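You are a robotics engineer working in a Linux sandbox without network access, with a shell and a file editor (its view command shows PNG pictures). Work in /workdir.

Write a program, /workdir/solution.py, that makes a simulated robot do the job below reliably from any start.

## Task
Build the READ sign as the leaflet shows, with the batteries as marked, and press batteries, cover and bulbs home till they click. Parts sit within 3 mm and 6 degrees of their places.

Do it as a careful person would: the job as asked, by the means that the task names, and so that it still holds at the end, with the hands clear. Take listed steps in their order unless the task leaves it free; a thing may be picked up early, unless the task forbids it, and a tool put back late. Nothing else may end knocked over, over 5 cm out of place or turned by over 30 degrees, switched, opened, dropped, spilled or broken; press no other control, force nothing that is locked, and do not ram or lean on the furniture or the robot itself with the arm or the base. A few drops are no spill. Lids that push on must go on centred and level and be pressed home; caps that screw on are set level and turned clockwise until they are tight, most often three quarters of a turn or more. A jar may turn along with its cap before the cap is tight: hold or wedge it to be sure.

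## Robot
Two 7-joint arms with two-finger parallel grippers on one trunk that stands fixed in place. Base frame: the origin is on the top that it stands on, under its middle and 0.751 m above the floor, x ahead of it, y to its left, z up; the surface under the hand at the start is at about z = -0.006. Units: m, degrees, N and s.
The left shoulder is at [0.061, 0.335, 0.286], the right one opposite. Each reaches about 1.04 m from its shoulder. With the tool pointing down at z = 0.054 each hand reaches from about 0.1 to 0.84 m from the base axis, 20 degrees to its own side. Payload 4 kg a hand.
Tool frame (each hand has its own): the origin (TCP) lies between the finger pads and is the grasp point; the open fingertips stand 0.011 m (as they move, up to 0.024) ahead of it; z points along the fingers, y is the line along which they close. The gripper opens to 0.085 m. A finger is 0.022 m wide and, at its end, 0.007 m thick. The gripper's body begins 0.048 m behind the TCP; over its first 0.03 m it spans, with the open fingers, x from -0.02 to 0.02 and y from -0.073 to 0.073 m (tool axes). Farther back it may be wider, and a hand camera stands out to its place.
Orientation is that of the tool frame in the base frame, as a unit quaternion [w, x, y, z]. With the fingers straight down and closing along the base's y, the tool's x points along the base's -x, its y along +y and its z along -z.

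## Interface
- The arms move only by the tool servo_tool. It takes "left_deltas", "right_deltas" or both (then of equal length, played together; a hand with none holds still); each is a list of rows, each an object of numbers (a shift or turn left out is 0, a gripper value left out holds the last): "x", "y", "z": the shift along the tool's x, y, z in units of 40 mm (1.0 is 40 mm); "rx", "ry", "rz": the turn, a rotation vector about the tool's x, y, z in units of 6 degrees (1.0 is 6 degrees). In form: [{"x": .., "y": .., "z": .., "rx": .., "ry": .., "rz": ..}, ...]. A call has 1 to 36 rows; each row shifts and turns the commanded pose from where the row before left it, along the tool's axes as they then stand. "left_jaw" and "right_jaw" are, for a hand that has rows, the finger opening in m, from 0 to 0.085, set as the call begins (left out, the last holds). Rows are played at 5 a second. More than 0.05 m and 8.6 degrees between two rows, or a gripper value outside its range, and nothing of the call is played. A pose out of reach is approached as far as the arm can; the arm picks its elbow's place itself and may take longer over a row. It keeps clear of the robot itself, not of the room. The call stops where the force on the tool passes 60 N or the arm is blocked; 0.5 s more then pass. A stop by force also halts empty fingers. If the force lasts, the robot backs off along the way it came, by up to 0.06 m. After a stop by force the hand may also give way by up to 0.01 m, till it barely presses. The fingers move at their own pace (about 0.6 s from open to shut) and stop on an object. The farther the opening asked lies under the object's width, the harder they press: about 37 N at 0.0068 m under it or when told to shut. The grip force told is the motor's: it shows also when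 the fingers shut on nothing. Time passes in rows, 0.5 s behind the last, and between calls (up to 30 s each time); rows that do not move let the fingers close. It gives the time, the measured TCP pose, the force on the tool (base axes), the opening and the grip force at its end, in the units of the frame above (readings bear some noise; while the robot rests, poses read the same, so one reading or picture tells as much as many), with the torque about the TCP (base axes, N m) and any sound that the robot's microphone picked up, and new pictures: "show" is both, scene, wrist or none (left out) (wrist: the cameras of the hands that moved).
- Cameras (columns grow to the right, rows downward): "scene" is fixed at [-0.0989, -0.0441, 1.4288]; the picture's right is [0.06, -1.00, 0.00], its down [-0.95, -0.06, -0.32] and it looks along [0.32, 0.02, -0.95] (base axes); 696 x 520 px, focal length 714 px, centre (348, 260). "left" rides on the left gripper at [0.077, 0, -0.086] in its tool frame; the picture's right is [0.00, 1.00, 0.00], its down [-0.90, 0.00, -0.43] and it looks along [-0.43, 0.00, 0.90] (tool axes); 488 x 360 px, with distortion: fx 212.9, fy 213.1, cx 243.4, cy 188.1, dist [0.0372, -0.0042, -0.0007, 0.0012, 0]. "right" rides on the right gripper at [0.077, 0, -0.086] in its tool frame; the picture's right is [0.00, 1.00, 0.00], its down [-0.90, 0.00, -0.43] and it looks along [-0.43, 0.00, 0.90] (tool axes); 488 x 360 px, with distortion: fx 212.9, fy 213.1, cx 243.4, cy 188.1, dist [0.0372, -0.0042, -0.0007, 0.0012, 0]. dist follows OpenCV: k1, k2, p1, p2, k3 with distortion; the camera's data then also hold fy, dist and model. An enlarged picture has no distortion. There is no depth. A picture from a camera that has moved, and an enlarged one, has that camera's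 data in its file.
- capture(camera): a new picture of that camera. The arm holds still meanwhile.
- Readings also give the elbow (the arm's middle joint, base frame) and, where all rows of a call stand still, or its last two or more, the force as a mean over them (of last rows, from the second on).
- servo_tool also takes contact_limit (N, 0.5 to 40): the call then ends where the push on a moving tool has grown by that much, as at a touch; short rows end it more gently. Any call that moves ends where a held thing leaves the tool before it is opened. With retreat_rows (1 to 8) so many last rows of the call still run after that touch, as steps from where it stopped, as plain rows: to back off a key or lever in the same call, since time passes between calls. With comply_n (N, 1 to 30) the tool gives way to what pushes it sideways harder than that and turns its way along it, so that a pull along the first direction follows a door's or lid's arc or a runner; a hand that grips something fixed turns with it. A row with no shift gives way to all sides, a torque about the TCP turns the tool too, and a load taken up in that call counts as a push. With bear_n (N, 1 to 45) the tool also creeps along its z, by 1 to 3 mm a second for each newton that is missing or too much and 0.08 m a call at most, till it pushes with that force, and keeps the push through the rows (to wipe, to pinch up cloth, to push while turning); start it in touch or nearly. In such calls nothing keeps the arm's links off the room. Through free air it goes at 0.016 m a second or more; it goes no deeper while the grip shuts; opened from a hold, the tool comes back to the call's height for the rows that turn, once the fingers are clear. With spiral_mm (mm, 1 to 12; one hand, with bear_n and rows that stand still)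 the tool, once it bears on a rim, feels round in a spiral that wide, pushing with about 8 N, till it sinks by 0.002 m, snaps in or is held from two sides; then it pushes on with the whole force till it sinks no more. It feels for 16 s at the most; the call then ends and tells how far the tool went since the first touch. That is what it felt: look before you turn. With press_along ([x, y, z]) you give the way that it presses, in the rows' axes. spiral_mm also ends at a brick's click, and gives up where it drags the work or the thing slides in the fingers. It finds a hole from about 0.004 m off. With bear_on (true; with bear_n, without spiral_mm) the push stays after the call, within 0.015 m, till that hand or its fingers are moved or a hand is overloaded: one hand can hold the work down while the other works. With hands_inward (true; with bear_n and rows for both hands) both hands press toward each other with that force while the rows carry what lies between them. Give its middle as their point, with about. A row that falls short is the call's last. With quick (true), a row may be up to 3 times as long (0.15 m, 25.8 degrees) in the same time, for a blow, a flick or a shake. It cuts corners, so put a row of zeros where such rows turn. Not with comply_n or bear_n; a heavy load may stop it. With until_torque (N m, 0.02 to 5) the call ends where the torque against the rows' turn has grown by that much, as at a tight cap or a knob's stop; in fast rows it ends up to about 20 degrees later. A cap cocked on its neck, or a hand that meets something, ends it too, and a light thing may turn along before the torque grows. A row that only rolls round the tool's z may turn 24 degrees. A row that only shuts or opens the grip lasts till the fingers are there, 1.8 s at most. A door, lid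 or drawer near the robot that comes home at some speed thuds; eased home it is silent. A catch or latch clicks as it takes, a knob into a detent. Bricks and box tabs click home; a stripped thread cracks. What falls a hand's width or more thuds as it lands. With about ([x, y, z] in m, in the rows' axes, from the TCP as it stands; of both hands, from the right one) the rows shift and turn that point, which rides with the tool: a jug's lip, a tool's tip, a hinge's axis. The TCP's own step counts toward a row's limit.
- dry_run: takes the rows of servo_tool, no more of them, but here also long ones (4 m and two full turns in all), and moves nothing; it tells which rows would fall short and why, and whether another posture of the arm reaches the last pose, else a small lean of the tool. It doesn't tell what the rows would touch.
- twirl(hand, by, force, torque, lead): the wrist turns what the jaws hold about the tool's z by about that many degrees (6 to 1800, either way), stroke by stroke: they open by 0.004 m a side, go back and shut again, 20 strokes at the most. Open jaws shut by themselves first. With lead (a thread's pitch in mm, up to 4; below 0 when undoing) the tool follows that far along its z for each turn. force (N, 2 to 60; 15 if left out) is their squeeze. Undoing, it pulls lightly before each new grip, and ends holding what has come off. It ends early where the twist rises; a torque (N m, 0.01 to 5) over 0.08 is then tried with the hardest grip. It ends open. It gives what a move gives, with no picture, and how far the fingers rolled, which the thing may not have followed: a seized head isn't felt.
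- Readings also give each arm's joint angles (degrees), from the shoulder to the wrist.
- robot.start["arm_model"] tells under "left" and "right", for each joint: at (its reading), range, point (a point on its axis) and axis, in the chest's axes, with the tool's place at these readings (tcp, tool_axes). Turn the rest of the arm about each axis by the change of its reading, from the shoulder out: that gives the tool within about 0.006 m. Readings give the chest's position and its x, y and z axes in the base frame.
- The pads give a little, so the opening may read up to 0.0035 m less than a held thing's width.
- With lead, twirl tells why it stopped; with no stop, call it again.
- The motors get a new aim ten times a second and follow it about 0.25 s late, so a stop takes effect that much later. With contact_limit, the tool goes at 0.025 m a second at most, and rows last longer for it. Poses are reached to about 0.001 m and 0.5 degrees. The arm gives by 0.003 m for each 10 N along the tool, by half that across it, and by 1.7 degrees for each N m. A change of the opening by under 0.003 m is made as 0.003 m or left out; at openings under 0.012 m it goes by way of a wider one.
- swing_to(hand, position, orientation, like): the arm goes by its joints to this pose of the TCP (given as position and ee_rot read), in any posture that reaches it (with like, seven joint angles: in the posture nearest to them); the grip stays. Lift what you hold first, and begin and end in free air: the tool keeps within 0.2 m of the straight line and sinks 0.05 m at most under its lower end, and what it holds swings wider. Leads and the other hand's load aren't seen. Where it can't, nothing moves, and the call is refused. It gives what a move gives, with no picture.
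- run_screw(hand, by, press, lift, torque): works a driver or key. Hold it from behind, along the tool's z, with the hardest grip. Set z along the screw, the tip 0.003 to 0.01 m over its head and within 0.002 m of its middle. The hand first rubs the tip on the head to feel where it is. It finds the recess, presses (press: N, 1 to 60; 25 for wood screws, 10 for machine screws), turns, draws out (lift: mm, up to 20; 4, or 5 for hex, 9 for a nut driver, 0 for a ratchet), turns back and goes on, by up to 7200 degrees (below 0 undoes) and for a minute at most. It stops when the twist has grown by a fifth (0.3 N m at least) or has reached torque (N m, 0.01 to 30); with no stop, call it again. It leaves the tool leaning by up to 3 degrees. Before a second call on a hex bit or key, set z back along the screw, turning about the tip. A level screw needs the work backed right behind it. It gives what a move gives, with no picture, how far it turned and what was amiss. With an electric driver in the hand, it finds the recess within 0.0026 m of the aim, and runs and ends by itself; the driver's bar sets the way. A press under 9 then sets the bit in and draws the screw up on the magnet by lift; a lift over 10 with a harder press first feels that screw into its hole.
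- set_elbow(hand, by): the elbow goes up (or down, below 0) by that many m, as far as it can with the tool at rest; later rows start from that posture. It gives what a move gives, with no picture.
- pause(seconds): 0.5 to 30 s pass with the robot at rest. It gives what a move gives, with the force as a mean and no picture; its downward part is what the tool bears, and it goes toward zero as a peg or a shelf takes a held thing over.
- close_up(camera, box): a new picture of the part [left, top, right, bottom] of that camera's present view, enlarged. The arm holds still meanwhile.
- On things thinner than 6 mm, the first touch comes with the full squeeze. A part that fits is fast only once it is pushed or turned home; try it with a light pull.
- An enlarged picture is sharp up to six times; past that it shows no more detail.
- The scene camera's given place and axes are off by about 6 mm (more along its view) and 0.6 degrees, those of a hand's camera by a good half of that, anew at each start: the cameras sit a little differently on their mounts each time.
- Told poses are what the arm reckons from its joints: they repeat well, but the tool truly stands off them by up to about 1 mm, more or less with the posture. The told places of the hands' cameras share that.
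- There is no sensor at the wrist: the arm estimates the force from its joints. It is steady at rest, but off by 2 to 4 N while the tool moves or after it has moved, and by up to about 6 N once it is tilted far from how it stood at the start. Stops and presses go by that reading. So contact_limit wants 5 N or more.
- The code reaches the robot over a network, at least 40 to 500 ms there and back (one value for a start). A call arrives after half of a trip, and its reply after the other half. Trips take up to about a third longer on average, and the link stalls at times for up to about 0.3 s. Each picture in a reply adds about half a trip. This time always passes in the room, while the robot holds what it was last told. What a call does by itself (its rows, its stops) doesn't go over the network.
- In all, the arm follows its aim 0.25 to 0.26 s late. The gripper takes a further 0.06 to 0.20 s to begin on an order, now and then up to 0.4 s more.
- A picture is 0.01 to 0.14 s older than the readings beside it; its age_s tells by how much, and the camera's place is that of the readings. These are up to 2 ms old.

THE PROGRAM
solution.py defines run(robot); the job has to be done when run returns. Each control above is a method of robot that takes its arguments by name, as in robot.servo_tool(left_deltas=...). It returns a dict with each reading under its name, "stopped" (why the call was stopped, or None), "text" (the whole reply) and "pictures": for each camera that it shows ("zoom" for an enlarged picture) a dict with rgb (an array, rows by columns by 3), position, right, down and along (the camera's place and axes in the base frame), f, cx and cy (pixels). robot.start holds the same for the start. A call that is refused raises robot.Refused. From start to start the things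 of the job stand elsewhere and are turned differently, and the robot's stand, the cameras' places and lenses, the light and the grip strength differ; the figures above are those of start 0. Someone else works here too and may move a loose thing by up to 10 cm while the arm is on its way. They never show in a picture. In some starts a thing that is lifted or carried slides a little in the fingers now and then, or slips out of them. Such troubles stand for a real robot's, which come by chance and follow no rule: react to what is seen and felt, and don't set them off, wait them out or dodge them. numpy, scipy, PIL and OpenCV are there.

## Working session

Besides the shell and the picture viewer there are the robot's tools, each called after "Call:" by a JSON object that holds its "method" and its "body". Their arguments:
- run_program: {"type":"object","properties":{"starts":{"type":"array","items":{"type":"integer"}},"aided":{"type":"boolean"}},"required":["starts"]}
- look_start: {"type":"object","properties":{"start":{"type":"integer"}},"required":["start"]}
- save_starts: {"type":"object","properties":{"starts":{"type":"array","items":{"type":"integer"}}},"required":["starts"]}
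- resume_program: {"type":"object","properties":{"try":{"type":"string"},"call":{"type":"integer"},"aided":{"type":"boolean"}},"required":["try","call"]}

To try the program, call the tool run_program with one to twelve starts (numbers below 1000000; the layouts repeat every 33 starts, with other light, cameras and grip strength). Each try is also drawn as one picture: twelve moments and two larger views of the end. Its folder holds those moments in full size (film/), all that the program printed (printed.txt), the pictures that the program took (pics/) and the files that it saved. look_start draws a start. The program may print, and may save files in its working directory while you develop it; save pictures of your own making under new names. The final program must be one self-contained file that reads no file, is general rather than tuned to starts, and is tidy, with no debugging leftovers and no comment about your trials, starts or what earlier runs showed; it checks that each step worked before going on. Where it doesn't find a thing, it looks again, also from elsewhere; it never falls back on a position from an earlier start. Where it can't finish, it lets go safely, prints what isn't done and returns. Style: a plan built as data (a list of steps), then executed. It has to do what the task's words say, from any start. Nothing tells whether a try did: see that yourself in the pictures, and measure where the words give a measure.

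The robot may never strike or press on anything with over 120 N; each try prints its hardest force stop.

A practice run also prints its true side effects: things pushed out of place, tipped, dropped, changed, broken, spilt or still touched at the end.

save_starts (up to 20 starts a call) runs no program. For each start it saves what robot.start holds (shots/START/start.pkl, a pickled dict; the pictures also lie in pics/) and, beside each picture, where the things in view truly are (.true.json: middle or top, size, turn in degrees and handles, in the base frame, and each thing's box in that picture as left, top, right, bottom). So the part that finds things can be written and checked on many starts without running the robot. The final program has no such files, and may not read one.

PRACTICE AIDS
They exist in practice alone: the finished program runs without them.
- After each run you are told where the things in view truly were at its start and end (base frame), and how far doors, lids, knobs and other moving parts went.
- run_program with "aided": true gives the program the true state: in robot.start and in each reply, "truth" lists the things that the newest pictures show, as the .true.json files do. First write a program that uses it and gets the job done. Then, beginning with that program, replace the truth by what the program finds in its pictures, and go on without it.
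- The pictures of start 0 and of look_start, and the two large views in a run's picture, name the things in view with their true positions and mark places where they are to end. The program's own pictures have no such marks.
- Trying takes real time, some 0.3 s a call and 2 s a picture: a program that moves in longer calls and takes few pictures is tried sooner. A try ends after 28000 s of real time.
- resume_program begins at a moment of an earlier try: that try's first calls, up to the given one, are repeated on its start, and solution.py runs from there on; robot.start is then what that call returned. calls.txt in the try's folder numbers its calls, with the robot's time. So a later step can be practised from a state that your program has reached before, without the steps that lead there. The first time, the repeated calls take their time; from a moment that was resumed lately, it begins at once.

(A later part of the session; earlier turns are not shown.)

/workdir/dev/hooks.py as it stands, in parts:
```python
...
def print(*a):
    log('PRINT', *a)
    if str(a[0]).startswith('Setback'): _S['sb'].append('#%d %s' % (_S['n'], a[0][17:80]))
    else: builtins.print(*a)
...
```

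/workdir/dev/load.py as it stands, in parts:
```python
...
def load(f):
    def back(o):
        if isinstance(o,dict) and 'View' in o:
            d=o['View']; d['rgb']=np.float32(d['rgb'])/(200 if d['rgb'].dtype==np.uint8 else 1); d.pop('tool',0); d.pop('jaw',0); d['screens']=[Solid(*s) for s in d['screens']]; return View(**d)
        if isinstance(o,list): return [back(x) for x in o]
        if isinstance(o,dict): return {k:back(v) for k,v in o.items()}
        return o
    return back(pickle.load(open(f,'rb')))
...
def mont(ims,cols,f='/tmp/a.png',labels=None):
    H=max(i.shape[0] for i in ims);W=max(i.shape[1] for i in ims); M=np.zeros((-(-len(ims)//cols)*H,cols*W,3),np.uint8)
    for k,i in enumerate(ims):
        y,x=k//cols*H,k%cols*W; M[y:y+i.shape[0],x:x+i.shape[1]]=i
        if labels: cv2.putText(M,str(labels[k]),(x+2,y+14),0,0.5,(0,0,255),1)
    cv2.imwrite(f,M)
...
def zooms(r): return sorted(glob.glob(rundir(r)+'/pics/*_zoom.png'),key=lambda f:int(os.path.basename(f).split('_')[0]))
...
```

Call:
{"method": "run_program", "body": {"starts": [180,151,152,153,154,155,158,159,160,164,171,176]}}

```text
start 180: the program ran to its end; ended at 1925 s after 883 calls; force stops 0; side effects: none; picture: runs/040_start180/film.png
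truly, at the start (base frame, m): teal letter middle [0.405, -0.269, 0.054], turned -88.0 degrees; yellow letter middle [0.408, -0.369, 0.054], turned -88.0 degrees; purple letter middle [0.3, -0.272, 0.054], turned -88.0 degrees; pink letter middle [0.303, -0.372, 0.054], turned -88.0 degrees; rechargeable battery middle [0.431, -0.046, 0.014], turned -152.0 degrees; rechargeable battery middle [0.504, 0.088, 0.014], turned -123.0 degrees; battery cover middle [0.522, -0.086, 0.016], turned 108.0 degrees; pink bulb middle [0.342, 0.301, 0.029], turned -88.0 degrees; pink bulb middle [0.164, 0.096, 0.009], turned 142.0 degrees; yellow bulb middle [0.195, 0.375, 0.011], turned -141.0 degrees; yellow bulb middle [0.233, 0.237, 0.017], turned 43.0 degrees; teal bulb middle [0.458, 0.233, 0.017], turned 98.0 degrees; teal bulb middle [0.417, 0.335, 0.017], turned -169.0 degrees; purple bulb middle [0.397, 0.399, 0.016], turned 152.0 degrees; purple bulb middle [0.398, 0.253, 0.017], turned 61.0 degrees; wing nut middle [0.579, 0.022, 0.141], turned -88.0 degrees
truly, at the end (base frame, m): teal letter middle [0.313, -0.067, 0.07], turned -88.0 degrees; yellow letter middle [0.311, 0.013, 0.07], turned -88.0 degrees; purple letter middle [0.316, -0.146, 0.07], turned -88.0 degrees; pink letter middle [0.308, 0.093, 0.07], turned -88.0 degrees; rechargeable battery middle [0.361, 0.007, 0.042], turned -88.0 degrees; rechargeable battery middle [0.363, -0.057, 0.042], turned -88.0 degrees; battery cover middle [0.362, -0.025, 0.045], turned 92.0 degrees; pink bulb middle [0.257, 0.071, 0.042], turned -128.0 degrees; teal bulb middle [0.261, -0.049, 0.042], turned -178.0 degrees; teal bulb middle [0.262, -0.088, 0.042], turned -179.0 degrees; purple bulb middle [0.264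, -0.168, 0.042], turned 161.0 degrees; purple bulb middle [0.263, -0.128, 0.042], turned -179.0 degrees; purple t-shirt middle [0.307, 0.537, 0.043], its own corners (two of the hem, then the upper outer ends) [[0.318, 0.444, 0.003], [0.287, 0.547, 0.001], [0.438, 0.461, 0.011], [0.249, 0.467, 0.0]], the middle of its top edge [0.335, 0.648, 0.004], 12% lying open
The sign is built.

start 151: the program ran to its end; ended at 2408 s after 885 calls; force stops 0; side effects: none; picture: runs/040_start151/film.png
truly, at the start (base frame, m): teal letter middle [0.324, -0.278, 0.046], turned -94.0 degrees; yellow letter middle [0.318, -0.378, 0.046], turned -94.0 degrees; purple letter middle [0.219, -0.272, 0.046], turned -94.0 degrees; pink letter middle [0.213, -0.372, 0.046], turned -94.0 degrees; rechargeable battery middle [0.348, -0.068, 0.006], turned 89.0 degrees; rechargeable battery middle [0.368, -0.233, 0.006], turned 78.0 degrees; battery cover middle [0.445, -0.088, 0.009], turned 54.0 degrees; pink bulb middle [0.373, 0.309, 0.009], turned 103.0 degrees; pink bulb middle [0.193, 0.171, 0.009], turned -79.0 degrees; yellow bulb middle [0.328, 0.386, 0.009], turned -171.0 degrees; yellow bulb middle [0.309, 0.2, 0.021], turned -94.0 degrees; teal bulb middle [0.188, 0.318, 0.009], turned -168.0 degrees; teal bulb middle [0.407, 0.387, 0.008], turned 63.0 degrees; purple bulb middle [0.191, 0.234, 0.009], turned 104.0 degrees; purple bulb middle [0.421, 0.234, 0.009], turned -80.0 degrees; leaflet middle [0.636, -0.1, 0.344], turned -86.0 degrees
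truly, at the end (base frame, m): teal letter middle [0.253, -0.069, 0.062], turned -94.0 degrees; yellow letter middle [0.258, 0.011, 0.062], turned -94.0 degrees; purple letter middle [0.247, -0.148, 0.062], turned -94.0 degrees; pink letter middle [0.262, 0.091, 0.062], turned -94.0 degrees; rechargeable battery middle [0.307, 0.0, 0.034], turned -94.0 degrees; rechargeable battery middle [0.303, -0.064, 0.034], turned -93.0 degrees; battery cover middle [0.305, -0.032, 0.037], turned -94.0 degrees; pink bulb middle [0.209, 0.074, 0.034], turned -138.0 degrees; pink bulb middle [0.212, 0.114, 0.034], turned 144.0 degrees; yellow bulb middle [0.204, -0.006, 0.034], turned -155.0 degrees; yellow bulb middle [0.207, 0.034, 0.034], turned 86.0 degrees; teal bulb middle [0.202, -0.046, 0.034], turned -169.0 degrees; teal bulb middle [0.199, -0.085, 0.034], turned -169.0 degrees; purple bulb middle [0.197, -0.125, 0.034], turned 175.0 degrees; purple bulb middle [0.194, -0.165, 0.034], turned 173.0 degrees; purple t-shirt middle [0.303, 0.533, 0.035], its own corners (two of the hem, then the upper outer ends) [[0.305, 0.439, -0.005], [0.285, 0.545, -0.007], [0.426, 0.445, 0.003], [0.239, 0.469, -0.008]], the middle of its top edge [0.342, 0.641, -0.004], 12% lying open
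Setback with the battery: the battery or something near it has moved
The sign is built.

start 152: the program ran to its end; ended at 2331 s after 832 calls; force stops 0; side effects: none; picture: runs/040_start152/film.png
truly, at the start (base frame, m): teal letter middle [0.351, -0.253, 0.054], turned -89.0 degrees; yellow letter middle [0.352, -0.353, 0.054], turned -89.0 degrees; purple letter middle [0.246, -0.254, 0.054], turned -89.0 degrees; pink letter middle [0.247, -0.354, 0.054], turned -89.0 degrees; rechargeable battery middle [0.454, 0.03, 0.014], turned -93.0 degrees; rechargeable battery middle [0.351, 0.009, 0.014], turned -85.0 degrees; battery cover middle [0.445, -0.145, 0.017], turned -126.0 degrees; pink bulb middle [0.425, 0.298, 0.017], turned 156.0 degrees; yellow bulb middle [0.364, 0.251, 0.017], turned 152.0 degrees; yellow bulb middle [0.349, 0.295, 0.017], turned 160.0 degrees; teal bulb middle [0.393, 0.34, 0.017], turned -117.0 degrees; teal bulb middle [0.37, 0.41, 0.017], turned 64.0 degrees; purple bulb middle [0.187, 0.346, 0.017], turned 16.0 degrees; wing nut middle [0.531, 0.033, 0.141], turned -89.0 degrees; poppy card middle [0.637, 0.169, 0.145], turned 1.0 degrees; leaflet middle [0.639, -0.025, 0.352], turned -87.0 degrees
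truly, at the end (base frame, m): teal letter middle [0.409, -0.129, 0.016], turned 1.0 degrees; purple letter middle [0.265, -0.129, 0.07], turned -90.0 degrees; rechargeable battery middle [0.314, -0.041, 0.042], turned -89.0 degrees; rechargeable battery middle [0.313, 0.023, 0.042], turned -90.0 degrees; battery cover middle [0.314, -0.009, 0.045], turned -90.0 degrees; pink bulb middle [0.425, 0.298, 0.017], turned 156.0 degrees; yellow bulb middle [0.364, 0.252, 0.017], turned 152.0 degrees; yellow bulb middle [0.349, 0.295, 0.017], turned 160.0 degrees; teal bulb middle [0.393, 0.34, 0.017], turned -117.0 degrees; teal bulb middle [0.37, 0.411, 0.017], turned 65.0 degrees; purple bulb middle [0.188, 0.345, 0.017], turned -10.0 degrees; purple t-shirt middle [0.271, 0.555, 0.043], its own corners (two of the hem, then the upper outer ends) [[0.28, 0.461, 0.003], [0.252, 0.565, 0.001], [0.4, 0.476, 0.011], [0.212, 0.486, 0.0]], the middle of its top edge [0.302, 0.665, 0.004], 12% lying open
Setback with the letter A: the right arm stopped on its way: stopped (right hand): the held thing left the tool; the commanded pose is now the measured one
Setback with the letter A: the letter A slipped out of the fingers
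Not done: letter A, pink bulb, pink bulb, yellow bulb, yellow bulb, teal bulb, teal bulb, purple bulb, purple bulb

start 153: the program ran to its end; ended at 2128 s after 876 calls; force stops 0; side effects: none; picture: runs/040_start153/film.png
truly, at the start (base frame, m): teal letter middle [0.355, -0.253, 0.049], turned -96.0 degrees; yellow letter middle [0.345, -0.352, 0.049], turned -96.0 degrees; purple letter middle [0.251, -0.242, 0.049], turned -96.0 degrees; pink letter middle [0.24, -0.341, 0.049], turned -96.0 degrees; rechargeable battery middle [0.492, 0.013, 0.009], turned -4.0 degrees; rechargeable battery middle [0.414, -0.212, 0.009], turned -4.0 degrees; battery cover middle [0.446, -0.107, 0.012], turned 18.0 degrees; pink bulb middle [0.247, 0.253, 0.013], turned -109.0 degrees; pink bulb middle [0.217, 0.358, 0.004], turned -150.0 degrees; yellow bulb middle [0.353, 0.411, 0.012], turned -51.0 degrees; yellow bulb middle [0.235, 0.227, 0.012], turned 50.0 degrees; teal bulb middle [0.429, 0.382, 0.012], turned -36.0 degrees; teal bulb middle [0.456, 0.243, 0.012], turned 111.0 degrees; purple bulb middle [0.453, 0.324, 0.012], turned 22.0 degrees; purple bulb middle [0.495, 0.288, 0.012], turned -59.0 degrees; violet card middle [0.695, 0.22, 0.141], turned -6.0 degrees
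truly, at the end (base frame, m): teal letter middle [0.291, -0.04, 0.065], turned -96.0 degrees; yellow letter middle [0.3, 0.039, 0.065], turned -96.0 degrees; purple letter middle [0.284, -0.12, 0.065], turned -96.0 degrees; pink letter middle [0.308, 0.118, 0.065], turned -96.0 degrees; rechargeable battery middle [0.348, 0.026, 0.037], turned -96.0 degrees; battery cover middle [0.345, -0.006, 0.04], turned -96.0 degrees; pink bulb middle [0.258, 0.144, 0.037], turned -106.0 degrees; pink bulb middle [0.254, 0.104, 0.037], turned 54.0 degrees; yellow bulb middle [0.246, 0.024, 0.037], turned 174.0 degrees; yellow bulb middle [0.25, 0.064, 0.037], turned -142.0 degrees; teal bulb middle [0.238, -0.055, 0.037], turned -172.0 degrees; teal bulb middle [0.242, -0.015, 0.037], turned -172.0 degrees; purple bulb middle [0.23, -0.135, 0.037], turned 175.0 degrees; purple bulb middle [0.234, -0.095, 0.037], turned 174.0 degrees; purple t-shirt middle [0.366, 0.559, 0.038], its own corners (two of the hem, then the upper outer ends) [[0.364, 0.465, -0.002], [0.348, 0.572, -0.004], [0.486, 0.466, 0.006], [0.3, 0.497, -0.004]], the middle of its top edge [0.409, 0.666, -0.001], 12% lying open
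The sign is built.

start 154: the program ran to its end; ended at 2145 s after 848 calls; force stops 0; side effects: none; picture: runs/040_start154/film.png
truly, at the start (base frame, m): teal letter middle [0.371, -0.285, 0.049], turned -87.0 degrees; yellow letter middle [0.376, -0.385, 0.049], turned -87.0 degrees; purple letter middle [0.266, -0.29, 0.049], turned -87.0 degrees; pink letter middle [0.271, -0.39, 0.049], turned -87.0 degrees; rechargeable battery middle [0.447, 0.109, 0.008], turned -28.0 degrees; rechargeable battery middle [0.431, 0.178, 0.009], turned -101.0 degrees; battery cover middle [0.454, -0.164, 0.012], turned -176.0 degrees; pink bulb middle [0.371, 0.199, 0.011], turned 67.0 degrees; pink bulb middle [0.369, 0.314, 0.011], turned 60.0 degrees; yellow bulb middle [0.168, 0.342, 0.011], turned 152.0 degrees; yellow bulb middle [0.413, 0.247, 0.011], turned -11.0 degrees; teal bulb middle [0.09, 0.184, 0.004], turned -13.0 degrees; teal bulb middle [0.133, 0.115, 0.004], turned 141.0 degrees; purple bulb middle [0.372, 0.373, 0.011], turned 65.0 degrees; purple bulb middle [0.215, 0.381, 0.011], turned 126.0 degrees; wing nut middle [0.539, 0.009, 0.136], turned -87.0 degrees
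truly, at the end (base frame, m): teal letter middle [0.276, -0.084, 0.065], turned -87.0 degrees; yellow letter middle [0.271, -0.004, 0.065], turned -87.0 degrees; purple letter middle [0.279, -0.164, 0.065], turned -87.0 degrees; pink letter middle [0.268, 0.075, 0.065], turned -87.0 degrees; rechargeable battery middle [0.322, -0.01, 0.036], turned -87.0 degrees; rechargeable battery middle [0.325, -0.074, 0.036], turned -87.0 degrees; battery cover middle [0.323, -0.042, 0.04], turned -87.0 degrees; pink bulb middle [0.214, 0.093, 0.037], turned -133.0 degrees; pink bulb middle [0.216, 0.053, 0.037], turned -133.0 degrees; yellow bulb middle [0.22, -0.027, 0.037], turned -162.0 degrees; yellow bulb middle [0.218, 0.013, 0.037], turned -163.0 degrees; teal bulb middle [0.224, -0.107, 0.037], turned -37.0 degrees; teal bulb middle [0.222, -0.067, 0.037], turned -178.0 degrees; purple bulb middle [0.228, -0.187, 0.037], turned 109.0 degrees; purple bulb middle [0.226, -0.147, 0.037], turned 108.0 degrees; purple t-shirt middle [0.257, 0.519, 0.038], its own corners (two of the hem, then the upper outer ends) [[0.27, 0.426, -0.003], [0.238, 0.529, -0.004], [0.39, 0.446, 0.006], [0.201, 0.448, -0.005]], the middle of its top edge [0.283, 0.631, -0.002], 12% lying open
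Setback with the cover: the cover is no longer where it was
The sign is built.

start 155: the program ran to its end; ended at 1994 s after 933 calls; force stops 0; side effects: none; picture: runs/040_start155/film.png
truly, at the start (base frame, m): teal letter middle [0.335, -0.256, 0.052], turned -93.0 degrees; yellow letter middle [0.329, -0.355, 0.052], turned -93.0 degrees; purple letter middle [0.23, -0.25, 0.052], turned -93.0 degrees; pink letter middle [0.224, -0.349, 0.052], turned -93.0 degrees; rechargeable battery middle [0.418, 0.196, 0.012], turned -20.0 degrees; rechargeable battery middle [0.471, 0.162, 0.012], turned 116.0 degrees; battery cover middle [0.442, -0.18, 0.015], turned -105.0 degrees; pink bulb middle [0.322, 0.318, 0.027], turned -93.0 degrees; pink bulb middle [0.194, 0.331, 0.015], turned -36.0 degrees; yellow bulb middle [0.411, 0.287, 0.015], turned -128.0 degrees; yellow bulb middle [0.165, 0.198, 0.008], turned -163.0 degrees; teal bulb middle [0.247, 0.226, 0.027], turned -93.0 degrees; teal bulb middle [0.392, 0.337, 0.015], turned -178.0 degrees; purple bulb middle [0.371, 0.39, 0.016], turned -175.0 degrees; purple bulb middle [0.164, 0.29, 0.007], turned -174.0 degrees; leaflet middle [0.625, -0.045, 0.35], turned -90.0 degrees
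truly, at the end (base frame, m): teal letter middle [0.261, -0.047, 0.068], turned -94.0 degrees; yellow letter middle [0.266, 0.034, 0.068], turned -94.0 degrees; purple letter middle [0.257, -0.126, 0.068], turned -93.0 degrees; pink letter middle [0.27, 0.113, 0.068], turned -93.0 degrees; rechargeable battery middle [0.315, 0.023, 0.04], turned -93.0 degrees; rechargeable battery middle [0.311, -0.041, 0.04], turned -93.0 degrees; battery cover middle [0.313, -0.009, 0.043], turned -93.0 degrees; pink bulb middle [0.217, 0.096, 0.04], turned 34.0 degrees; pink bulb middle [0.219, 0.136, 0.04], turned -166.0 degrees; yellow bulb middle [0.212, 0.016, 0.04], turned -154.0 degrees; yellow bulb middle [0.215, 0.056, 0.04], turned -153.0 degrees; teal bulb middle [0.21, -0.024, 0.04], turned 153.0 degrees; teal bulb middle [0.208, -0.064, 0.04], turned -169.0 degrees; purple bulb middle [0.204, -0.144, 0.04], turned 174.0 degrees; purple bulb middle [0.206, -0.104, 0.04], turned -162.0 degrees; purple t-shirt middle [0.308, 0.556, 0.041], its own corners (two of the hem, then the upper outer ends) [[0.311, 0.462, 0.001], [0.29, 0.568, -0.001], [0.432, 0.468, 0.01], [0.245, 0.491, -0.001]], the middle of its top edge [0.347, 0.664, 0.002], 12% lying open
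Setback with the battery: the left arm stopped on its way: stopped (left hand): the held thing left the tool; the commanded pose is now the measured one
Setback with the battery: the battery slipped out of the fingers
Setback with the pink bulb: it does not go into its seat the way that it is held
The sign is built.

start 158: the program ran to its end; ended at 2248 s after 900 calls; force stops 0; side effects: none; picture: runs/040_start158/film.png
truly, at the start (base frame, m): teal letter middle [0.381, -0.3, 0.054], turned -89.0 degrees; yellow letter middle [0.382, -0.4, 0.054], turned -89.0 degrees; purple letter middle [0.276, -0.302, 0.054], turned -89.0 degrees; pink letter middle [0.277, -0.401, 0.054], turned -89.0 degrees; rechargeable battery middle [0.468, 0.153, 0.014], turned 88.0 degrees; rechargeable battery middle [0.489, -0.211, 0.014], turned -137.0 degrees; battery cover middle [0.48, -0.112, 0.017], turned -51.0 degrees; pink bulb middle [0.386, 0.18, 0.017], turned 137.0 degrees; pink bulb middle [0.188, 0.088, 0.012], turned -162.0 degrees; yellow bulb middle [0.163, 0.154, 0.01], turned 123.0 degrees; yellow bulb middle [0.158, 0.292, 0.01], turned -160.0 degrees; teal bulb middle [0.205, 0.354, 0.017], turned 92.0 degrees; teal bulb middle [0.382, 0.33, 0.017], turned -163.0 degrees; purple bulb middle [0.44, 0.245, 0.017], turned 39.0 degrees; purple bulb middle [0.384, 0.292, 0.017], turned 131.0 degrees; blotter pad middle [0.67, -0.228, 0.146], turned 1.0 degrees
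truly, at the end (base frame, m): teal letter middle [0.294, -0.096, 0.07], turned -90.0 degrees; yellow letter middle [0.293, -0.016, 0.07], turned -89.0 degrees; purple letter middle [0.295, -0.176, 0.07], turned -90.0 degrees; pink letter middle [0.293, 0.064, 0.07], turned -90.0 degrees; rechargeable battery middle [0.343, -0.024, 0.042], turned -90.0 degrees; rechargeable battery middle [0.344, -0.088, 0.042], turned -90.0 degrees; battery cover middle [0.343, -0.056, 0.046], turned 90.0 degrees; pink bulb middle [0.24, 0.083, 0.043], turned -135.0 degrees; pink bulb middle [0.241, 0.043, 0.043], turned -166.0 degrees; yellow bulb middle [0.241, 0.003, 0.043], turned 166.0 degrees; yellow bulb middle [0.241, -0.037, 0.043], turned -108.0 degrees; teal bulb middle [0.241, -0.077, 0.043], turned -180.0 degrees; teal bulb middle [0.242, -0.117, 0.043], turned 179.0 degrees; purple bulb middle [0.242, -0.157, 0.043], turned 120.0 degrees; purple bulb middle [0.242, -0.197, 0.043], turned 151.0 degrees; purple t-shirt middle [0.3, 0.508, 0.044], its own corners (two of the hem, then the upper outer ends) [[0.309, 0.414, 0.003], [0.281, 0.518, 0.001], [0.43, 0.428, 0.012], [0.241, 0.438, 0.001]], the middle of its top edge [0.331, 0.618, 0.004], 12% lying open
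Setback with the pink bulb: it does not go into its seat the way that it is held
The sign is built.

start 159: the program ran to its end; ended at 2212 s after 943 calls; force stops 0; side effects: none; picture: runs/040_start159/film.png
truly, at the start (base frame, m): teal letter middle [0.311, -0.371, 0.045], turned -97.0 degrees; yellow letter middle [0.299, -0.47, 0.045], turned -97.0 degrees; purple letter middle [0.206, -0.359, 0.045], turned -97.0 degrees; pink letter middle [0.195, -0.458, 0.045], turned -97.0 degrees; rechargeable battery middle [0.487, 0.048, 0.004], turned 151.0 degrees; rechargeable battery middle [0.366, 0.077, 0.005], turned 35.0 degrees; battery cover middle [0.399, -0.269, 0.008], turned -72.0 degrees; pink bulb middle [0.411, 0.199, 0.008], turned 50.0 degrees; pink bulb middle [0.257, 0.163, 0.02], turned -97.0 degrees; yellow bulb middle [0.417, 0.238, 0.008], turned -3.0 degrees; yellow bulb middle [0.167, 0.25, 0.001], turned -179.0 degrees; teal bulb middle [0.462, 0.111, 0.008], turned -80.0 degrees; teal bulb middle [0.409, 0.143, 0.008], turned -4.0 degrees; purple bulb middle [0.327, 0.155, 0.02], turned -97.0 degrees; purple bulb middle [0.156, 0.18, 0.001], turned 128.0 degrees; wing nut middle [0.526, -0.109, 0.132], turned -97.0 degrees
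truly, at the end (base frame, m): teal letter middle [0.25, -0.158, 0.061], turned -97.0 degrees; yellow letter middle [0.259, -0.079, 0.061], turned -97.0 degrees; purple letter middle [0.241, -0.238, 0.061], turned -97.0 degrees; pink letter middle [0.269, 0.001, 0.061], turned -96.0 degrees; rechargeable battery middle [0.3, -0.156, 0.033], turned -97.0 degrees; rechargeable battery middle [0.308, -0.092, 0.033], turned -96.0 degrees; battery cover middle [0.304, -0.124, 0.037], turned -97.0 degrees; pink bulb middle [0.214, -0.013, 0.034], turned -156.0 degrees; pink bulb middle [0.219, 0.027, 0.034], turned 107.0 degrees; yellow bulb middle [0.205, -0.092, 0.034], turned -172.0 degrees; yellow bulb middle [0.21, -0.052, 0.034], turned 49.0 degrees; teal bulb middle [0.196, -0.172, 0.034], turned 114.0 degrees; teal bulb middle [0.201, -0.132, 0.034], turned 172.0 degrees; purple bulb middle [0.191, -0.211, 0.034], turned 12.0 degrees; purple bulb middle [0.187, -0.251, 0.034], turned -9.0 degrees; purple t-shirt middle [0.333, 0.441, 0.035], its own corners (two of the hem, then the upper outer ends) [[0.33, 0.346, -0.006], [0.315, 0.453, -0.008], [0.451, 0.346, 0.003], [0.265, 0.379, -0.008]], the middle of its top edge [0.377, 0.546, -0.005], 12% lying open
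Setback with the battery: the fingers missed it
The sign is built.

start 160: the program ran to its end; ended at 2062 s after 909 calls; force stops 0; side effects: none; picture: runs/040_start160/film.png
truly, at the start (base frame, m): teal letter middle [0.356, -0.405, 0.047], turned -92.0 degrees; yellow letter middle [0.353, -0.505, 0.047], turned -92.0 degrees; purple letter middle [0.251, -0.401, 0.047], turned -92.0 degrees; pink letter middle [0.248, -0.501, 0.047], turned -92.0 degrees; rechargeable battery middle [0.423, 0.037, 0.007], turned 32.0 degrees; rechargeable battery middle [0.387, -0.107, 0.007], turned 87.0 degrees; battery cover middle [0.432, -0.275, 0.01], turned 158.0 degrees; pink bulb middle [0.448, 0.087, 0.01], turned 134.0 degrees; pink bulb middle [0.372, 0.2, 0.01], turned -173.0 degrees; yellow bulb middle [0.392, 0.257, 0.01], turned -63.0 degrees; yellow bulb middle [0.327, 0.073, 0.022], turned -92.0 degrees; teal bulb middle [0.411, 0.094, 0.01], turned 47.0 degrees; teal bulb middle [0.44, 0.161, 0.01], turned 166.0 degrees; purple bulb middle [0.177, 0.244, 0.002], turned 175.0 degrees; purple bulb middle [0.141, 0.155, 0.002], turned 60.0 degrees; blotter pad middle [0.643, -0.515, 0.138], turned -2.0 degrees
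truly, at the end (base frame, m): teal letter middle [0.279, -0.197, 0.063], turned -92.0 degrees; yellow letter middle [0.281, -0.117, 0.063], turned -92.0 degrees; purple letter middle [0.276, -0.277, 0.063], turned -92.0 degrees; pink letter middle [0.284, -0.038, 0.063], turned -92.0 degrees; rechargeable battery middle [0.329, -0.191, 0.035], turned -92.0 degrees; rechargeable battery middle [0.331, -0.127, 0.035], turned -92.0 degrees; battery cover middle [0.33, -0.159, 0.038], turned -92.0 degrees; pink bulb middle [0.233, -0.015, 0.035], turned -152.0 degrees; pink bulb middle [0.231, -0.055, 0.035], turned 178.0 degrees; yellow bulb middle [0.228, -0.135, 0.035], turned 174.0 degrees; yellow bulb middle [0.23, -0.095, 0.035], turned 18.0 degrees; teal bulb middle [0.227, -0.175, 0.035], turned 117.0 degrees; teal bulb middle [0.226, -0.215, 0.035], turned 148.0 degrees; purple bulb middle [0.223, -0.295, 0.035], turned -17.0 degrees; purple bulb middle [0.224, -0.255, 0.035], turned 23.0 degrees; purple t-shirt middle [0.312, 0.409, 0.035], its own corners (two of the hem, then the upper outer ends) [[0.316, 0.312, -0.005], [0.293, 0.417, -0.006], [0.439, 0.323, 0.005], [0.249, 0.339, -0.007]], the middle of its top edge [0.347, 0.515, -0.003], 12% lying open
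The sign is built.

start 164: the program ran to its end; ended at 2250 s after 917 calls; force stops 0; side effects: none; picture: runs/040_start164/film.png
truly, at the start (base frame, m): teal letter middle [0.311, -0.271, 0.054], turned -97.0 degrees; yellow letter middle [0.299, -0.37, 0.054], turned -97.0 degrees; purple letter middle [0.207, -0.258, 0.054], turned -97.0 degrees; pink letter middle [0.195, -0.358, 0.054], turned -97.0 degrees; rechargeable battery middle [0.345, -0.151, 0.014], turned -97.0 degrees; rechargeable battery middle [0.357, -0.032, 0.014], turned 104.0 degrees; battery cover middle [0.462, 0.049, 0.017], turned -104.0 degrees; pink bulb middle [0.439, 0.23, 0.017], turned 55.0 degrees; pink bulb middle [0.191, 0.315, 0.012], turned -118.0 degrees; yellow bulb middle [0.27, 0.358, 0.029], turned -97.0 degrees; yellow bulb middle [0.398, 0.252, 0.017], turned -116.0 degrees; teal bulb middle [0.14, 0.275, 0.01], turned 20.0 degrees; teal bulb middle [0.195, 0.218, 0.017], turned -143.0 degrees; purple bulb middle [0.444, 0.294, 0.017], turned 145.0 degrees; purple bulb middle [0.406, 0.34, 0.017], turned 93.0 degrees; blotter pad middle [0.607, -0.236, 0.146], turned -7.0 degrees
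truly, at the end (base frame, m): teal letter middle [0.251, -0.058, 0.07], turned -97.0 degrees; yellow letter middle [0.259, 0.021, 0.07], turned -97.0 degrees; purple letter middle [0.242, -0.137, 0.07], turned -97.0 degrees; pink letter middle [0.269, 0.102, 0.07], turned -97.0 degrees; rechargeable battery middle [0.301, -0.055, 0.042], turned -97.0 degrees; rechargeable battery middle [0.309, 0.008, 0.042], turned -97.0 degrees; battery cover middle [0.305, -0.024, 0.045], turned 83.0 degrees; pink bulb middle [0.215, 0.088, 0.042], turned -157.0 degrees; pink bulb middle [0.22, 0.127, 0.042], turned 128.0 degrees; yellow bulb middle [0.206, 0.008, 0.042], turned 98.0 degrees; yellow bulb middle [0.211, 0.048, 0.042], turned -157.0 degrees; teal bulb middle [0.197, -0.071, 0.042], turned -115.0 degrees; teal bulb middle [0.201, -0.032, 0.042], turned -173.0 degrees; purple bulb middle [0.192, -0.111, 0.042], turned 171.0 degrees; purple bulb middle [0.187, -0.151, 0.042], turned 173.0 degrees; purple t-shirt middle [0.335, 0.541, 0.043], its own corners (two of the hem, then the upper outer ends) [[0.332, 0.447, 0.003], [0.317, 0.554, 0.001], [0.453, 0.445, 0.012], [0.267, 0.48, 0.001]], the middle of its top edge [0.38, 0.646, 0.004], 12% lying open
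The sign is built.

start 171: the program ran to its end; ended at 2298 s after 964 calls; force stops 0; side effects: none; picture: runs/040_start171/film.png
truly, at the start (base frame, m): teal letter middle [0.352, -0.201, 0.047], turned -90.0 degrees; yellow letter middle [0.353, -0.301, 0.047], turned -90.0 degrees; purple letter middle [0.247, -0.202, 0.047], turned -90.0 degrees; pink letter middle [0.248, -0.302, 0.047], turned -90.0 degrees; rechargeable battery middle [0.441, 0.164, 0.007], turned -6.0 degrees; rechargeable battery middle [0.427, 0.022, 0.007], turned -12.0 degrees; battery cover middle [0.467, -0.126, 0.01], turned 88.0 degrees; pink bulb middle [0.409, 0.339, 0.01], turned -106.0 degrees; pink bulb middle [0.145, 0.447, 0.003], turned -149.0 degrees; yellow bulb middle [0.233, 0.418, 0.022], turned -90.0 degrees; yellow bulb middle [0.272, 0.461, 0.01], turned 142.0 degrees; teal bulb middle [0.414, 0.4, 0.01], turned -46.0 degrees; teal bulb middle [0.391, 0.306, 0.01], turned 7.0 degrees; purple bulb middle [0.356, 0.408, 0.01], turned -72.0 degrees; purple bulb middle [0.136, 0.396, 0.003], turned 109.0 degrees; wing nut middle [0.533, 0.085, 0.134], turned -90.0 degrees
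truly, at the end (base frame, m): teal letter middle [0.266, 0.004, 0.063], turned -90.0 degrees; yellow letter middle [0.265, 0.084, 0.063], turned -89.0 degrees; purple letter middle [0.267, -0.077, 0.063], turned -89.0 degrees; pink letter middle [0.264, 0.164, 0.063], turned -89.0 degrees; rechargeable battery middle [0.316, 0.012, 0.035], turned -90.0 degrees; rechargeable battery middle [0.315, 0.076, 0.035], turned -89.0 degrees; battery cover middle [0.315, 0.044, 0.038], turned 91.0 degrees; pink bulb middle [0.212, 0.183, 0.035], turned -135.0 degrees; pink bulb middle [0.212, 0.143, 0.035], turned -119.0 degrees; yellow bulb middle [0.213, 0.103, 0.035], turned 133.0 degrees; yellow bulb middle [0.213, 0.063, 0.035], turned -135.0 degrees; teal bulb middle [0.214, -0.017, 0.035], turned -163.0 degrees; teal bulb middle [0.213, 0.023, 0.035], turned -150.0 degrees; purple bulb middle [0.215, -0.097, 0.035], turned 180.0 degrees; purple bulb middle [0.214, -0.057, 0.035], turned -165.0 degrees; purple t-shirt middle [0.274, 0.607, 0.036], its own corners (two of the hem, then the upper outer ends) [[0.282, 0.513, -0.004], [0.254, 0.618, -0.006], [0.403, 0.528, 0.005], [0.214, 0.538, -0.006]], the middle of its top edge [0.305, 0.718, -0.003], 12% lying open
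Setback with the battery: the battery slipped out of the fingers
Setback with the letter A: the right arm stopped on its way: stopped (right hand): the held thing left the tool; the commanded pose is now the measured one
Setback with the letter A: the letter A slipped out of the fingers
The sign is built.

start 176: the program ran to its end; ended at 2047 s after 905 calls; force stops 1, the hardest at 61 N; side effects: none; picture: runs/040_start176/film.png
truly, at the start (base frame, m): teal letter middle [0.331, -0.359, 0.051], turned -96.0 degrees; yellow letter middle [0.321, -0.459, 0.051], turned -96.0 degrees; purple letter middle [0.226, -0.349, 0.051], turned -96.0 degrees; pink letter middle [0.216, -0.449, 0.051], turned -96.0 degrees; rechargeable battery middle [0.397, 0.053, 0.011], turned -85.0 degrees; rechargeable battery middle [0.459, 0.087, 0.011], turned 12.0 degrees; battery cover middle [0.452, -0.157, 0.014], turned 57.0 degrees; pink bulb middle [0.136, 0.02, 0.006], turned 137.0 degrees; pink bulb middle [0.222, 0.141, 0.014], turned 23.0 degrees; yellow bulb middle [0.392, 0.259, 0.014], turned 113.0 degrees; yellow bulb middle [0.412, 0.109, 0.014], turned -25.0 degrees; teal bulb middle [0.18, 0.27, 0.006], turned 160.0 degrees; teal bulb middle [0.443, 0.249, 0.014], turned 127.0 degrees; purple bulb middle [0.213, 0.193, 0.014], turned -108.0 degrees; purple bulb middle [0.273, 0.221, 0.026], turned -96.0 degrees; leaflet middle [0.638, -0.072, 0.349], turned -94.0 degrees
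truly, at the end (base frame, m): teal letter middle [0.267, -0.147, 0.067], turned -96.0 degrees; yellow letter middle [0.274, -0.067, 0.067], turned -96.0 degrees; purple letter middle [0.258, -0.227, 0.067], turned -96.0 degrees; pink letter middle [0.282, 0.012, 0.067], turned -96.0 degrees; rechargeable battery middle [0.323, -0.08, 0.039], turned -95.0 degrees; rechargeable battery middle [0.317, -0.144, 0.039], turned -95.0 degrees; battery cover middle [0.32, -0.112, 0.042], turned -96.0 degrees; pink bulb middle [0.232, 0.037, 0.039], turned 80.0 degrees; pink bulb middle [0.228, -0.003, 0.039], turned 114.0 degrees; yellow bulb middle [0.22, -0.082, 0.039], turned -173.0 degrees; yellow bulb middle [0.224, -0.043, 0.039], turned -171.0 degrees; teal bulb middle [0.216, -0.122, 0.039], turned 145.0 degrees; teal bulb middle [0.213, -0.162, 0.039], turned 174.0 degrees; purple bulb middle [0.209, -0.202, 0.039], turned 145.0 degrees; purple bulb middle [0.205, -0.242, 0.039], turned 64.0 degrees; purple t-shirt middle [0.338, 0.453, 0.04], its own corners (two of the hem, then the upper outer ends) [[0.337, 0.358, 0.0], [0.321, 0.465, -0.002], [0.459, 0.36, 0.008], [0.272, 0.39, -0.002]], the middle of its top edge [0.381, 0.559, 0.001], 12% lying open
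The sign is built.
```

View /workdir/runs/040_start152/film.png

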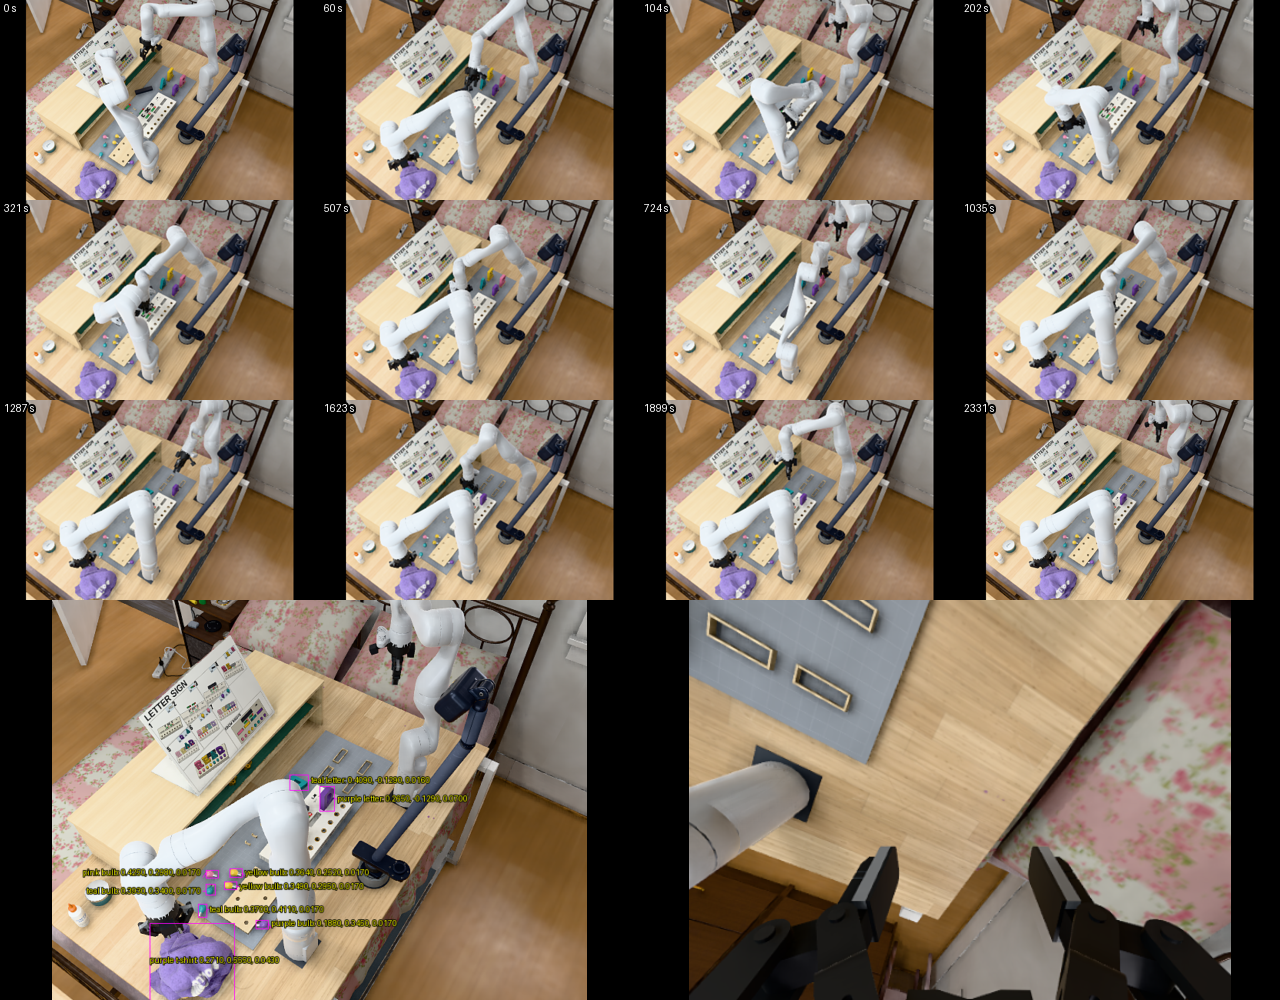

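```bash
cd /workdir; ls runs/040_start152; grep -n "left the tool" runs/040_start152/calls.txt | cut -c1-200; sed -n 340,420p runs/040_start152/calls.txt | cut -c1-130; ls runs/040_start152/pics | wc -l
```

```text
calls.txt
film
film.png
pics
printed.txt
solution.py
340 924.5 s close_up
341 925.1 s close_up
342 933.5 s swing_to
343 936.4 s swing_to
344 936.7 s close_up
345 937.3 s close_up
346 940.5 s swing_to
347 945.0 s swing_to
348 945.4 s close_up
349 945.9 s close_up
350 948.6 s servo_tool
351 982.6 s swing_to
352 985.9 s swing_to
353 989.2 s swing_to
354 989.5 s close_up
355 990.1 s close_up
356 994.5 s swing_to
357 998.5 s swing_to
358 1004.8 s swing_to
359 1007.4 s swing_to
360 1009.3 s swing_to
361 1009.7 s close_up
362 1010.3 s close_up
363 1013.7 s swing_to
364 1019.7 s swing_to
365 1022.3 s swing_to
366 1022.7 s close_up
367 1023.3 s close_up
368 1025.6 s servo_tool
369 1029.7 s servo_tool
370 1031.8 s servo_tool
371 1033.7 s servo_tool
372 1034.7 s servo_tool
373 1037.4 s servo_tool
374 1043.2 s swing_to
375 1047.6 s swing_to
376 1048.0 s close_up
377 1048.5 s close_up
378 1054.6 s swing_to
379 1055.0 s close_up
380 1055.6 s close_up
381 1058.8 s swing_to
382 1059.2 s close_up
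383 1059.8 s close_up
384 1066.0 s swing_to
385 1066.4 s close_up
386 1067.0 s close_up
387 1075.5 s swing_to
388 1075.9 s close_up
389 1076.5 s close_up
390 1079.9 s swing_to
391 1080.3 s close_up
392 1080.9 s close_up
393 1087.0 s swing_to
394 1088.3 s servo_tool
395 1092.3 s swing_to
396 1092.8 s close_up
397 1093.5 s close_up
398 1096.6 s servo_tool
399 1098.5 s servo_tool
400 1100.0 s servo_tool
401 1101.5 s servo_tool
402 1104.4 s servo_tool
403 1107.1 s swing_to
404 1109.0 s swing_to
405 1110.3 s servo_tool
406 1122.5 s swing_to
407 1128.8 s swing_to
408 1129.2 s close_up
409 1135.4 s swing_to
410 1135.8 s close_up
411 1139.8 s swing_to
412 1140.1 s close_up
413 1144.3 s swing_to
414 1144.8 s close_up
415 1145.3 s close_up
416 1149.0 s swing_to
417 1152.5 s swing_to
418 1153.0 s close_up
419 1153.5 s close_up
420 1157.2 s swing_to
582
```

```bash
cd /workdir && export OMP_NUM_THREADS=1 && awk 'NR>404{c=substr($4,1,2); printf "%s", (c=="se"?"v":(c=="sw"?"S":".")); if (NR%20==0) printf " %d\n",NR}' runs/040_start152/calls.txt | tr '\n' ' '; cat > /tmp/v.py <<'E'
exec(open('dev/load.py').read())
Z_=[int(os.path.basename(f).split('_')[0]) for f in zooms('040_start152')]; Z_=[z for z in Z_ if z>410 and z+1 in Z_]; print(Z_)
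Z_=Z_[:30]
mont([cv2.resize(cv2.imread('/workdir/runs/040_start152/pics/%d_zoom.png'%n),None,fx=.5,fy=.5,interpolation=cv2.INTER_AREA) for n in Z_],6,labels=Z_)
E
python3 /tmp/v.py
```

```text
vSS.S.S.S..SS..S 420 ..vS..vvvvvSSvvvvSS. 440 .S..S..vSS..vvvvvSvv 460 vvvS..S..S..vS..vvvv 480 vSvSSS..S..SSS..vvvv 500 vvS..S..S..SS..SS..S 520 ..vSS..vvvvvSvvvvSS. 540 .SS..S..vSS..vvvvvSv 560 vvvvS..SS..S..vSS..v 580 vvvvSvvvvvSS..SS..S. 600 .vSS..vvvvvSvvvvvS.. 620 SS..S..vSS..vvvvvSvv 640 vvvSS..SS..S..vSS..v 660 vvvvSvvvvvS..SS..S.. 680 vSS..vvvvvSSvvvvvSS. 700 .SS..S..vSS..vvvvvSv 720 vvvvSS..SS..S..vSS.. 740 vvvvvSSvvvvvSS..SS.. 760 S..vSS..vvvvvSvvvvS. 780 .SS..S..vSS..vvvvvSv 800 vvvSS..SS..S..vSS..v 820 vvvvSvvvvvSS[415, 426, 429, 432, 435, 438, 441, 447, 465, 470, 473, 477, 492, 496, 499, 504, 518, 522, 525, 529, 541, 545, 550, 559, 562, 565, 569, 573, 577, 582, 596, 600, 603, 609, 623, 627, 630, 635, 651, 655, 658, 663, 678, 682, 685, 690, 705, 710, 713, 718, 732, 736, 739, 745, 761, 765, 768, 773, 789, 793, 796, 801, 817, 822, 825, 830, 843, 847, 850, 855, 870, 874, 877, 882]
```

View /tmp/a.png

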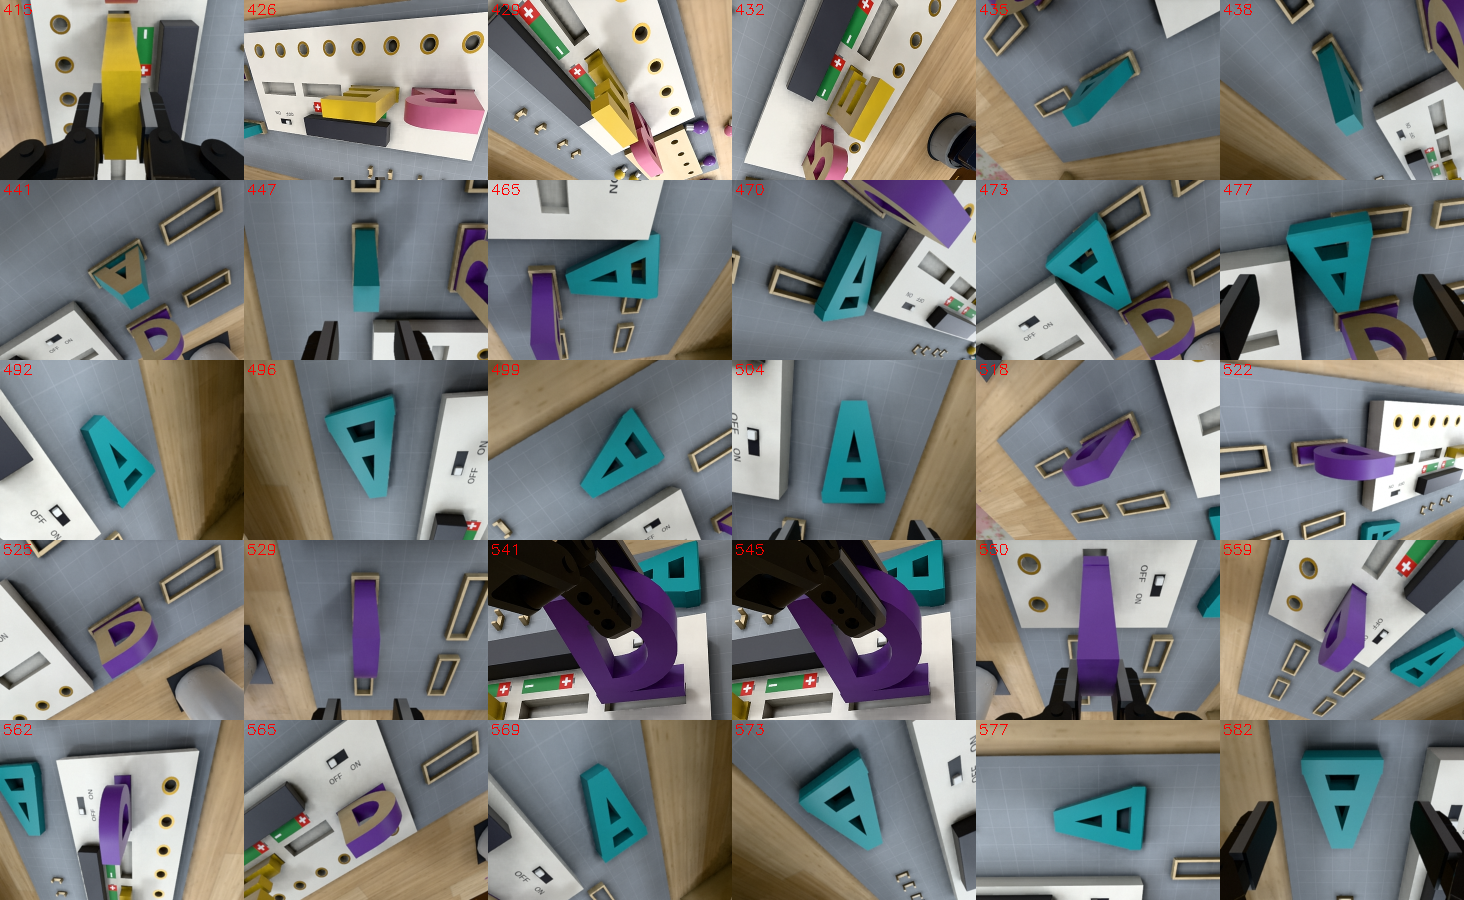

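```bash
cd /workdir && cat dev/lay.py
```

```text
exec(open('/workdir/dev/load.py').read())
FR=pickle.load(open('/workdir/dev/frames.pkl','rb'))
NAMES={'rechargeable battery':'battery','battery cover':'cover','pink letter':'letter R','yellow letter':'letter E','teal letter':'letter A','purple letter':'letter D'}
def dense(kind):
    return np.vstack([np.vstack([p.points,(p.points+np.roll(p.points,len(p.points)//2,0))/2]) for p in kind.pieces]+[kind.balls[:,:3]])
def depth(b,p):
    P=apply(p.pose,dense(p.kind)); return clearance(np.c_[P,0*P[:,0]],b.solids(p)+b.stand,0.01)
def layout(k,rng,jit=0):
    rig=rig_of(k); F=FR[k%33]; F=pose(F[:3],turn(Z,F[3])); b=Bench(F,rig.stand()); b.parts=[]
    for t in A[k%33]:
        kind=KINDS.get(NAMES.get(t['name'],t['name']))
        if not kind: continue
        p=Part(kind); b.parts.append(p); best=None
        for i in range(60):
            j=jit*(i<50)*kind.clicks
            c=np.array(t['centre'])+rng.normal(0,1,3)*[j,j,0]; yaw=t['yaw']+rng.normal()*j*1500
            if kind is BATTERY: T=pose(c,turn(Z,yaw)@turn(Y,90))
            elif kind is COVER: T=pose(c,turn(Z,yaw-90)@turn(Y,t['tilt'] if t['tilt']>45 else 0))
            elif 'bulb' in kind.name: T=pose(c,turn(Z,rng.uniform(0,360))@turn(Y,t['tilt'] if not j else 75))@pose(.007*Z)
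            else: T=pose(c,turn(Z,yaw)@turn(X,90))
            if j:
                P=apply(inverse(F)@T,dense(kind)); T=shifted(T,-(P[:,2]-np.where(np.all((P[:,:2]>MAT_LOW)&(P[:,:2]<MAT_HIGH),1),0,TABLE)).min()*Z)
            p.pose=b.settled(kind,T); d=depth(b,p)
            if best is None or d>best[0]: best=(d,p.pose)
            if d>-0.0008 or not j and 'bulb' not in kind.name: break
        p.pose=best[1]
    return rig,b
def show(m): return '%s%d/%d c%.0f'%(m.hand[0],lean_of(m.grip.tool),lean_of(m.goal@m.grip.in_part),m.cost)
def where(b,p): T=inverse(b.frame)@p.pose; return '%s@%s h%d'%(p.kind.name,np.int32(place_of(T)*1e3),heading(T[:3,1 if p.kind is COVER else 2]))
if __name__=='__main__':
  jit=float(sys.argv[1])
  for k in eval(sys.argv[2]):
    rig,b=layout(k,np.random.default_rng(k),jit); pl=Planner(rig,b); out=[]; t0=time.time()
    for seat in SEATS:
        ps=[p for p in b.parts if p.kind is seat.kind and not p.seat]
        if not ps: continue
        p=min(ps,key=lambda p:gap(p.pose,b.home(seat))[0]); txt=where(b,p); hard=False
        for i in range(5):
            m=pl.move_into(p,seat) or pl.move_halfway(p,seat) or next(filter(None,map(pl.move_aside,pl.obstacles(p,seat)+[p])),None); q,direct=m and m.part,m and m.seat
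            if m is None:
                hard=True
                try: h,T,s=pl.drag(p)
                except Setback as e: txt+=' NONE '+str(e); break
                txt+=' DRAG%d,%d'%(lean_of(T),heading(s)); p.pose=shifted(p.pose,s/(1+p.kind.is_round)); continue
            txt+=' %s%s'%('' if direct else 'stage:' if q is p else 'OTHER '+where(b,q),show(m)); hard|=m.cost>22 or q is not p or i>1
            if direct: break
            q.pose=b.settled(q.kind,m.goal)
        else: txt+=' LOOP'
        if hard: out.append(txt)
        p.seat=seat; p.pose=b.home(seat)
    print(k,'%.0fs'%(time.time()-t0),' | '.join(out),flush=True)
```

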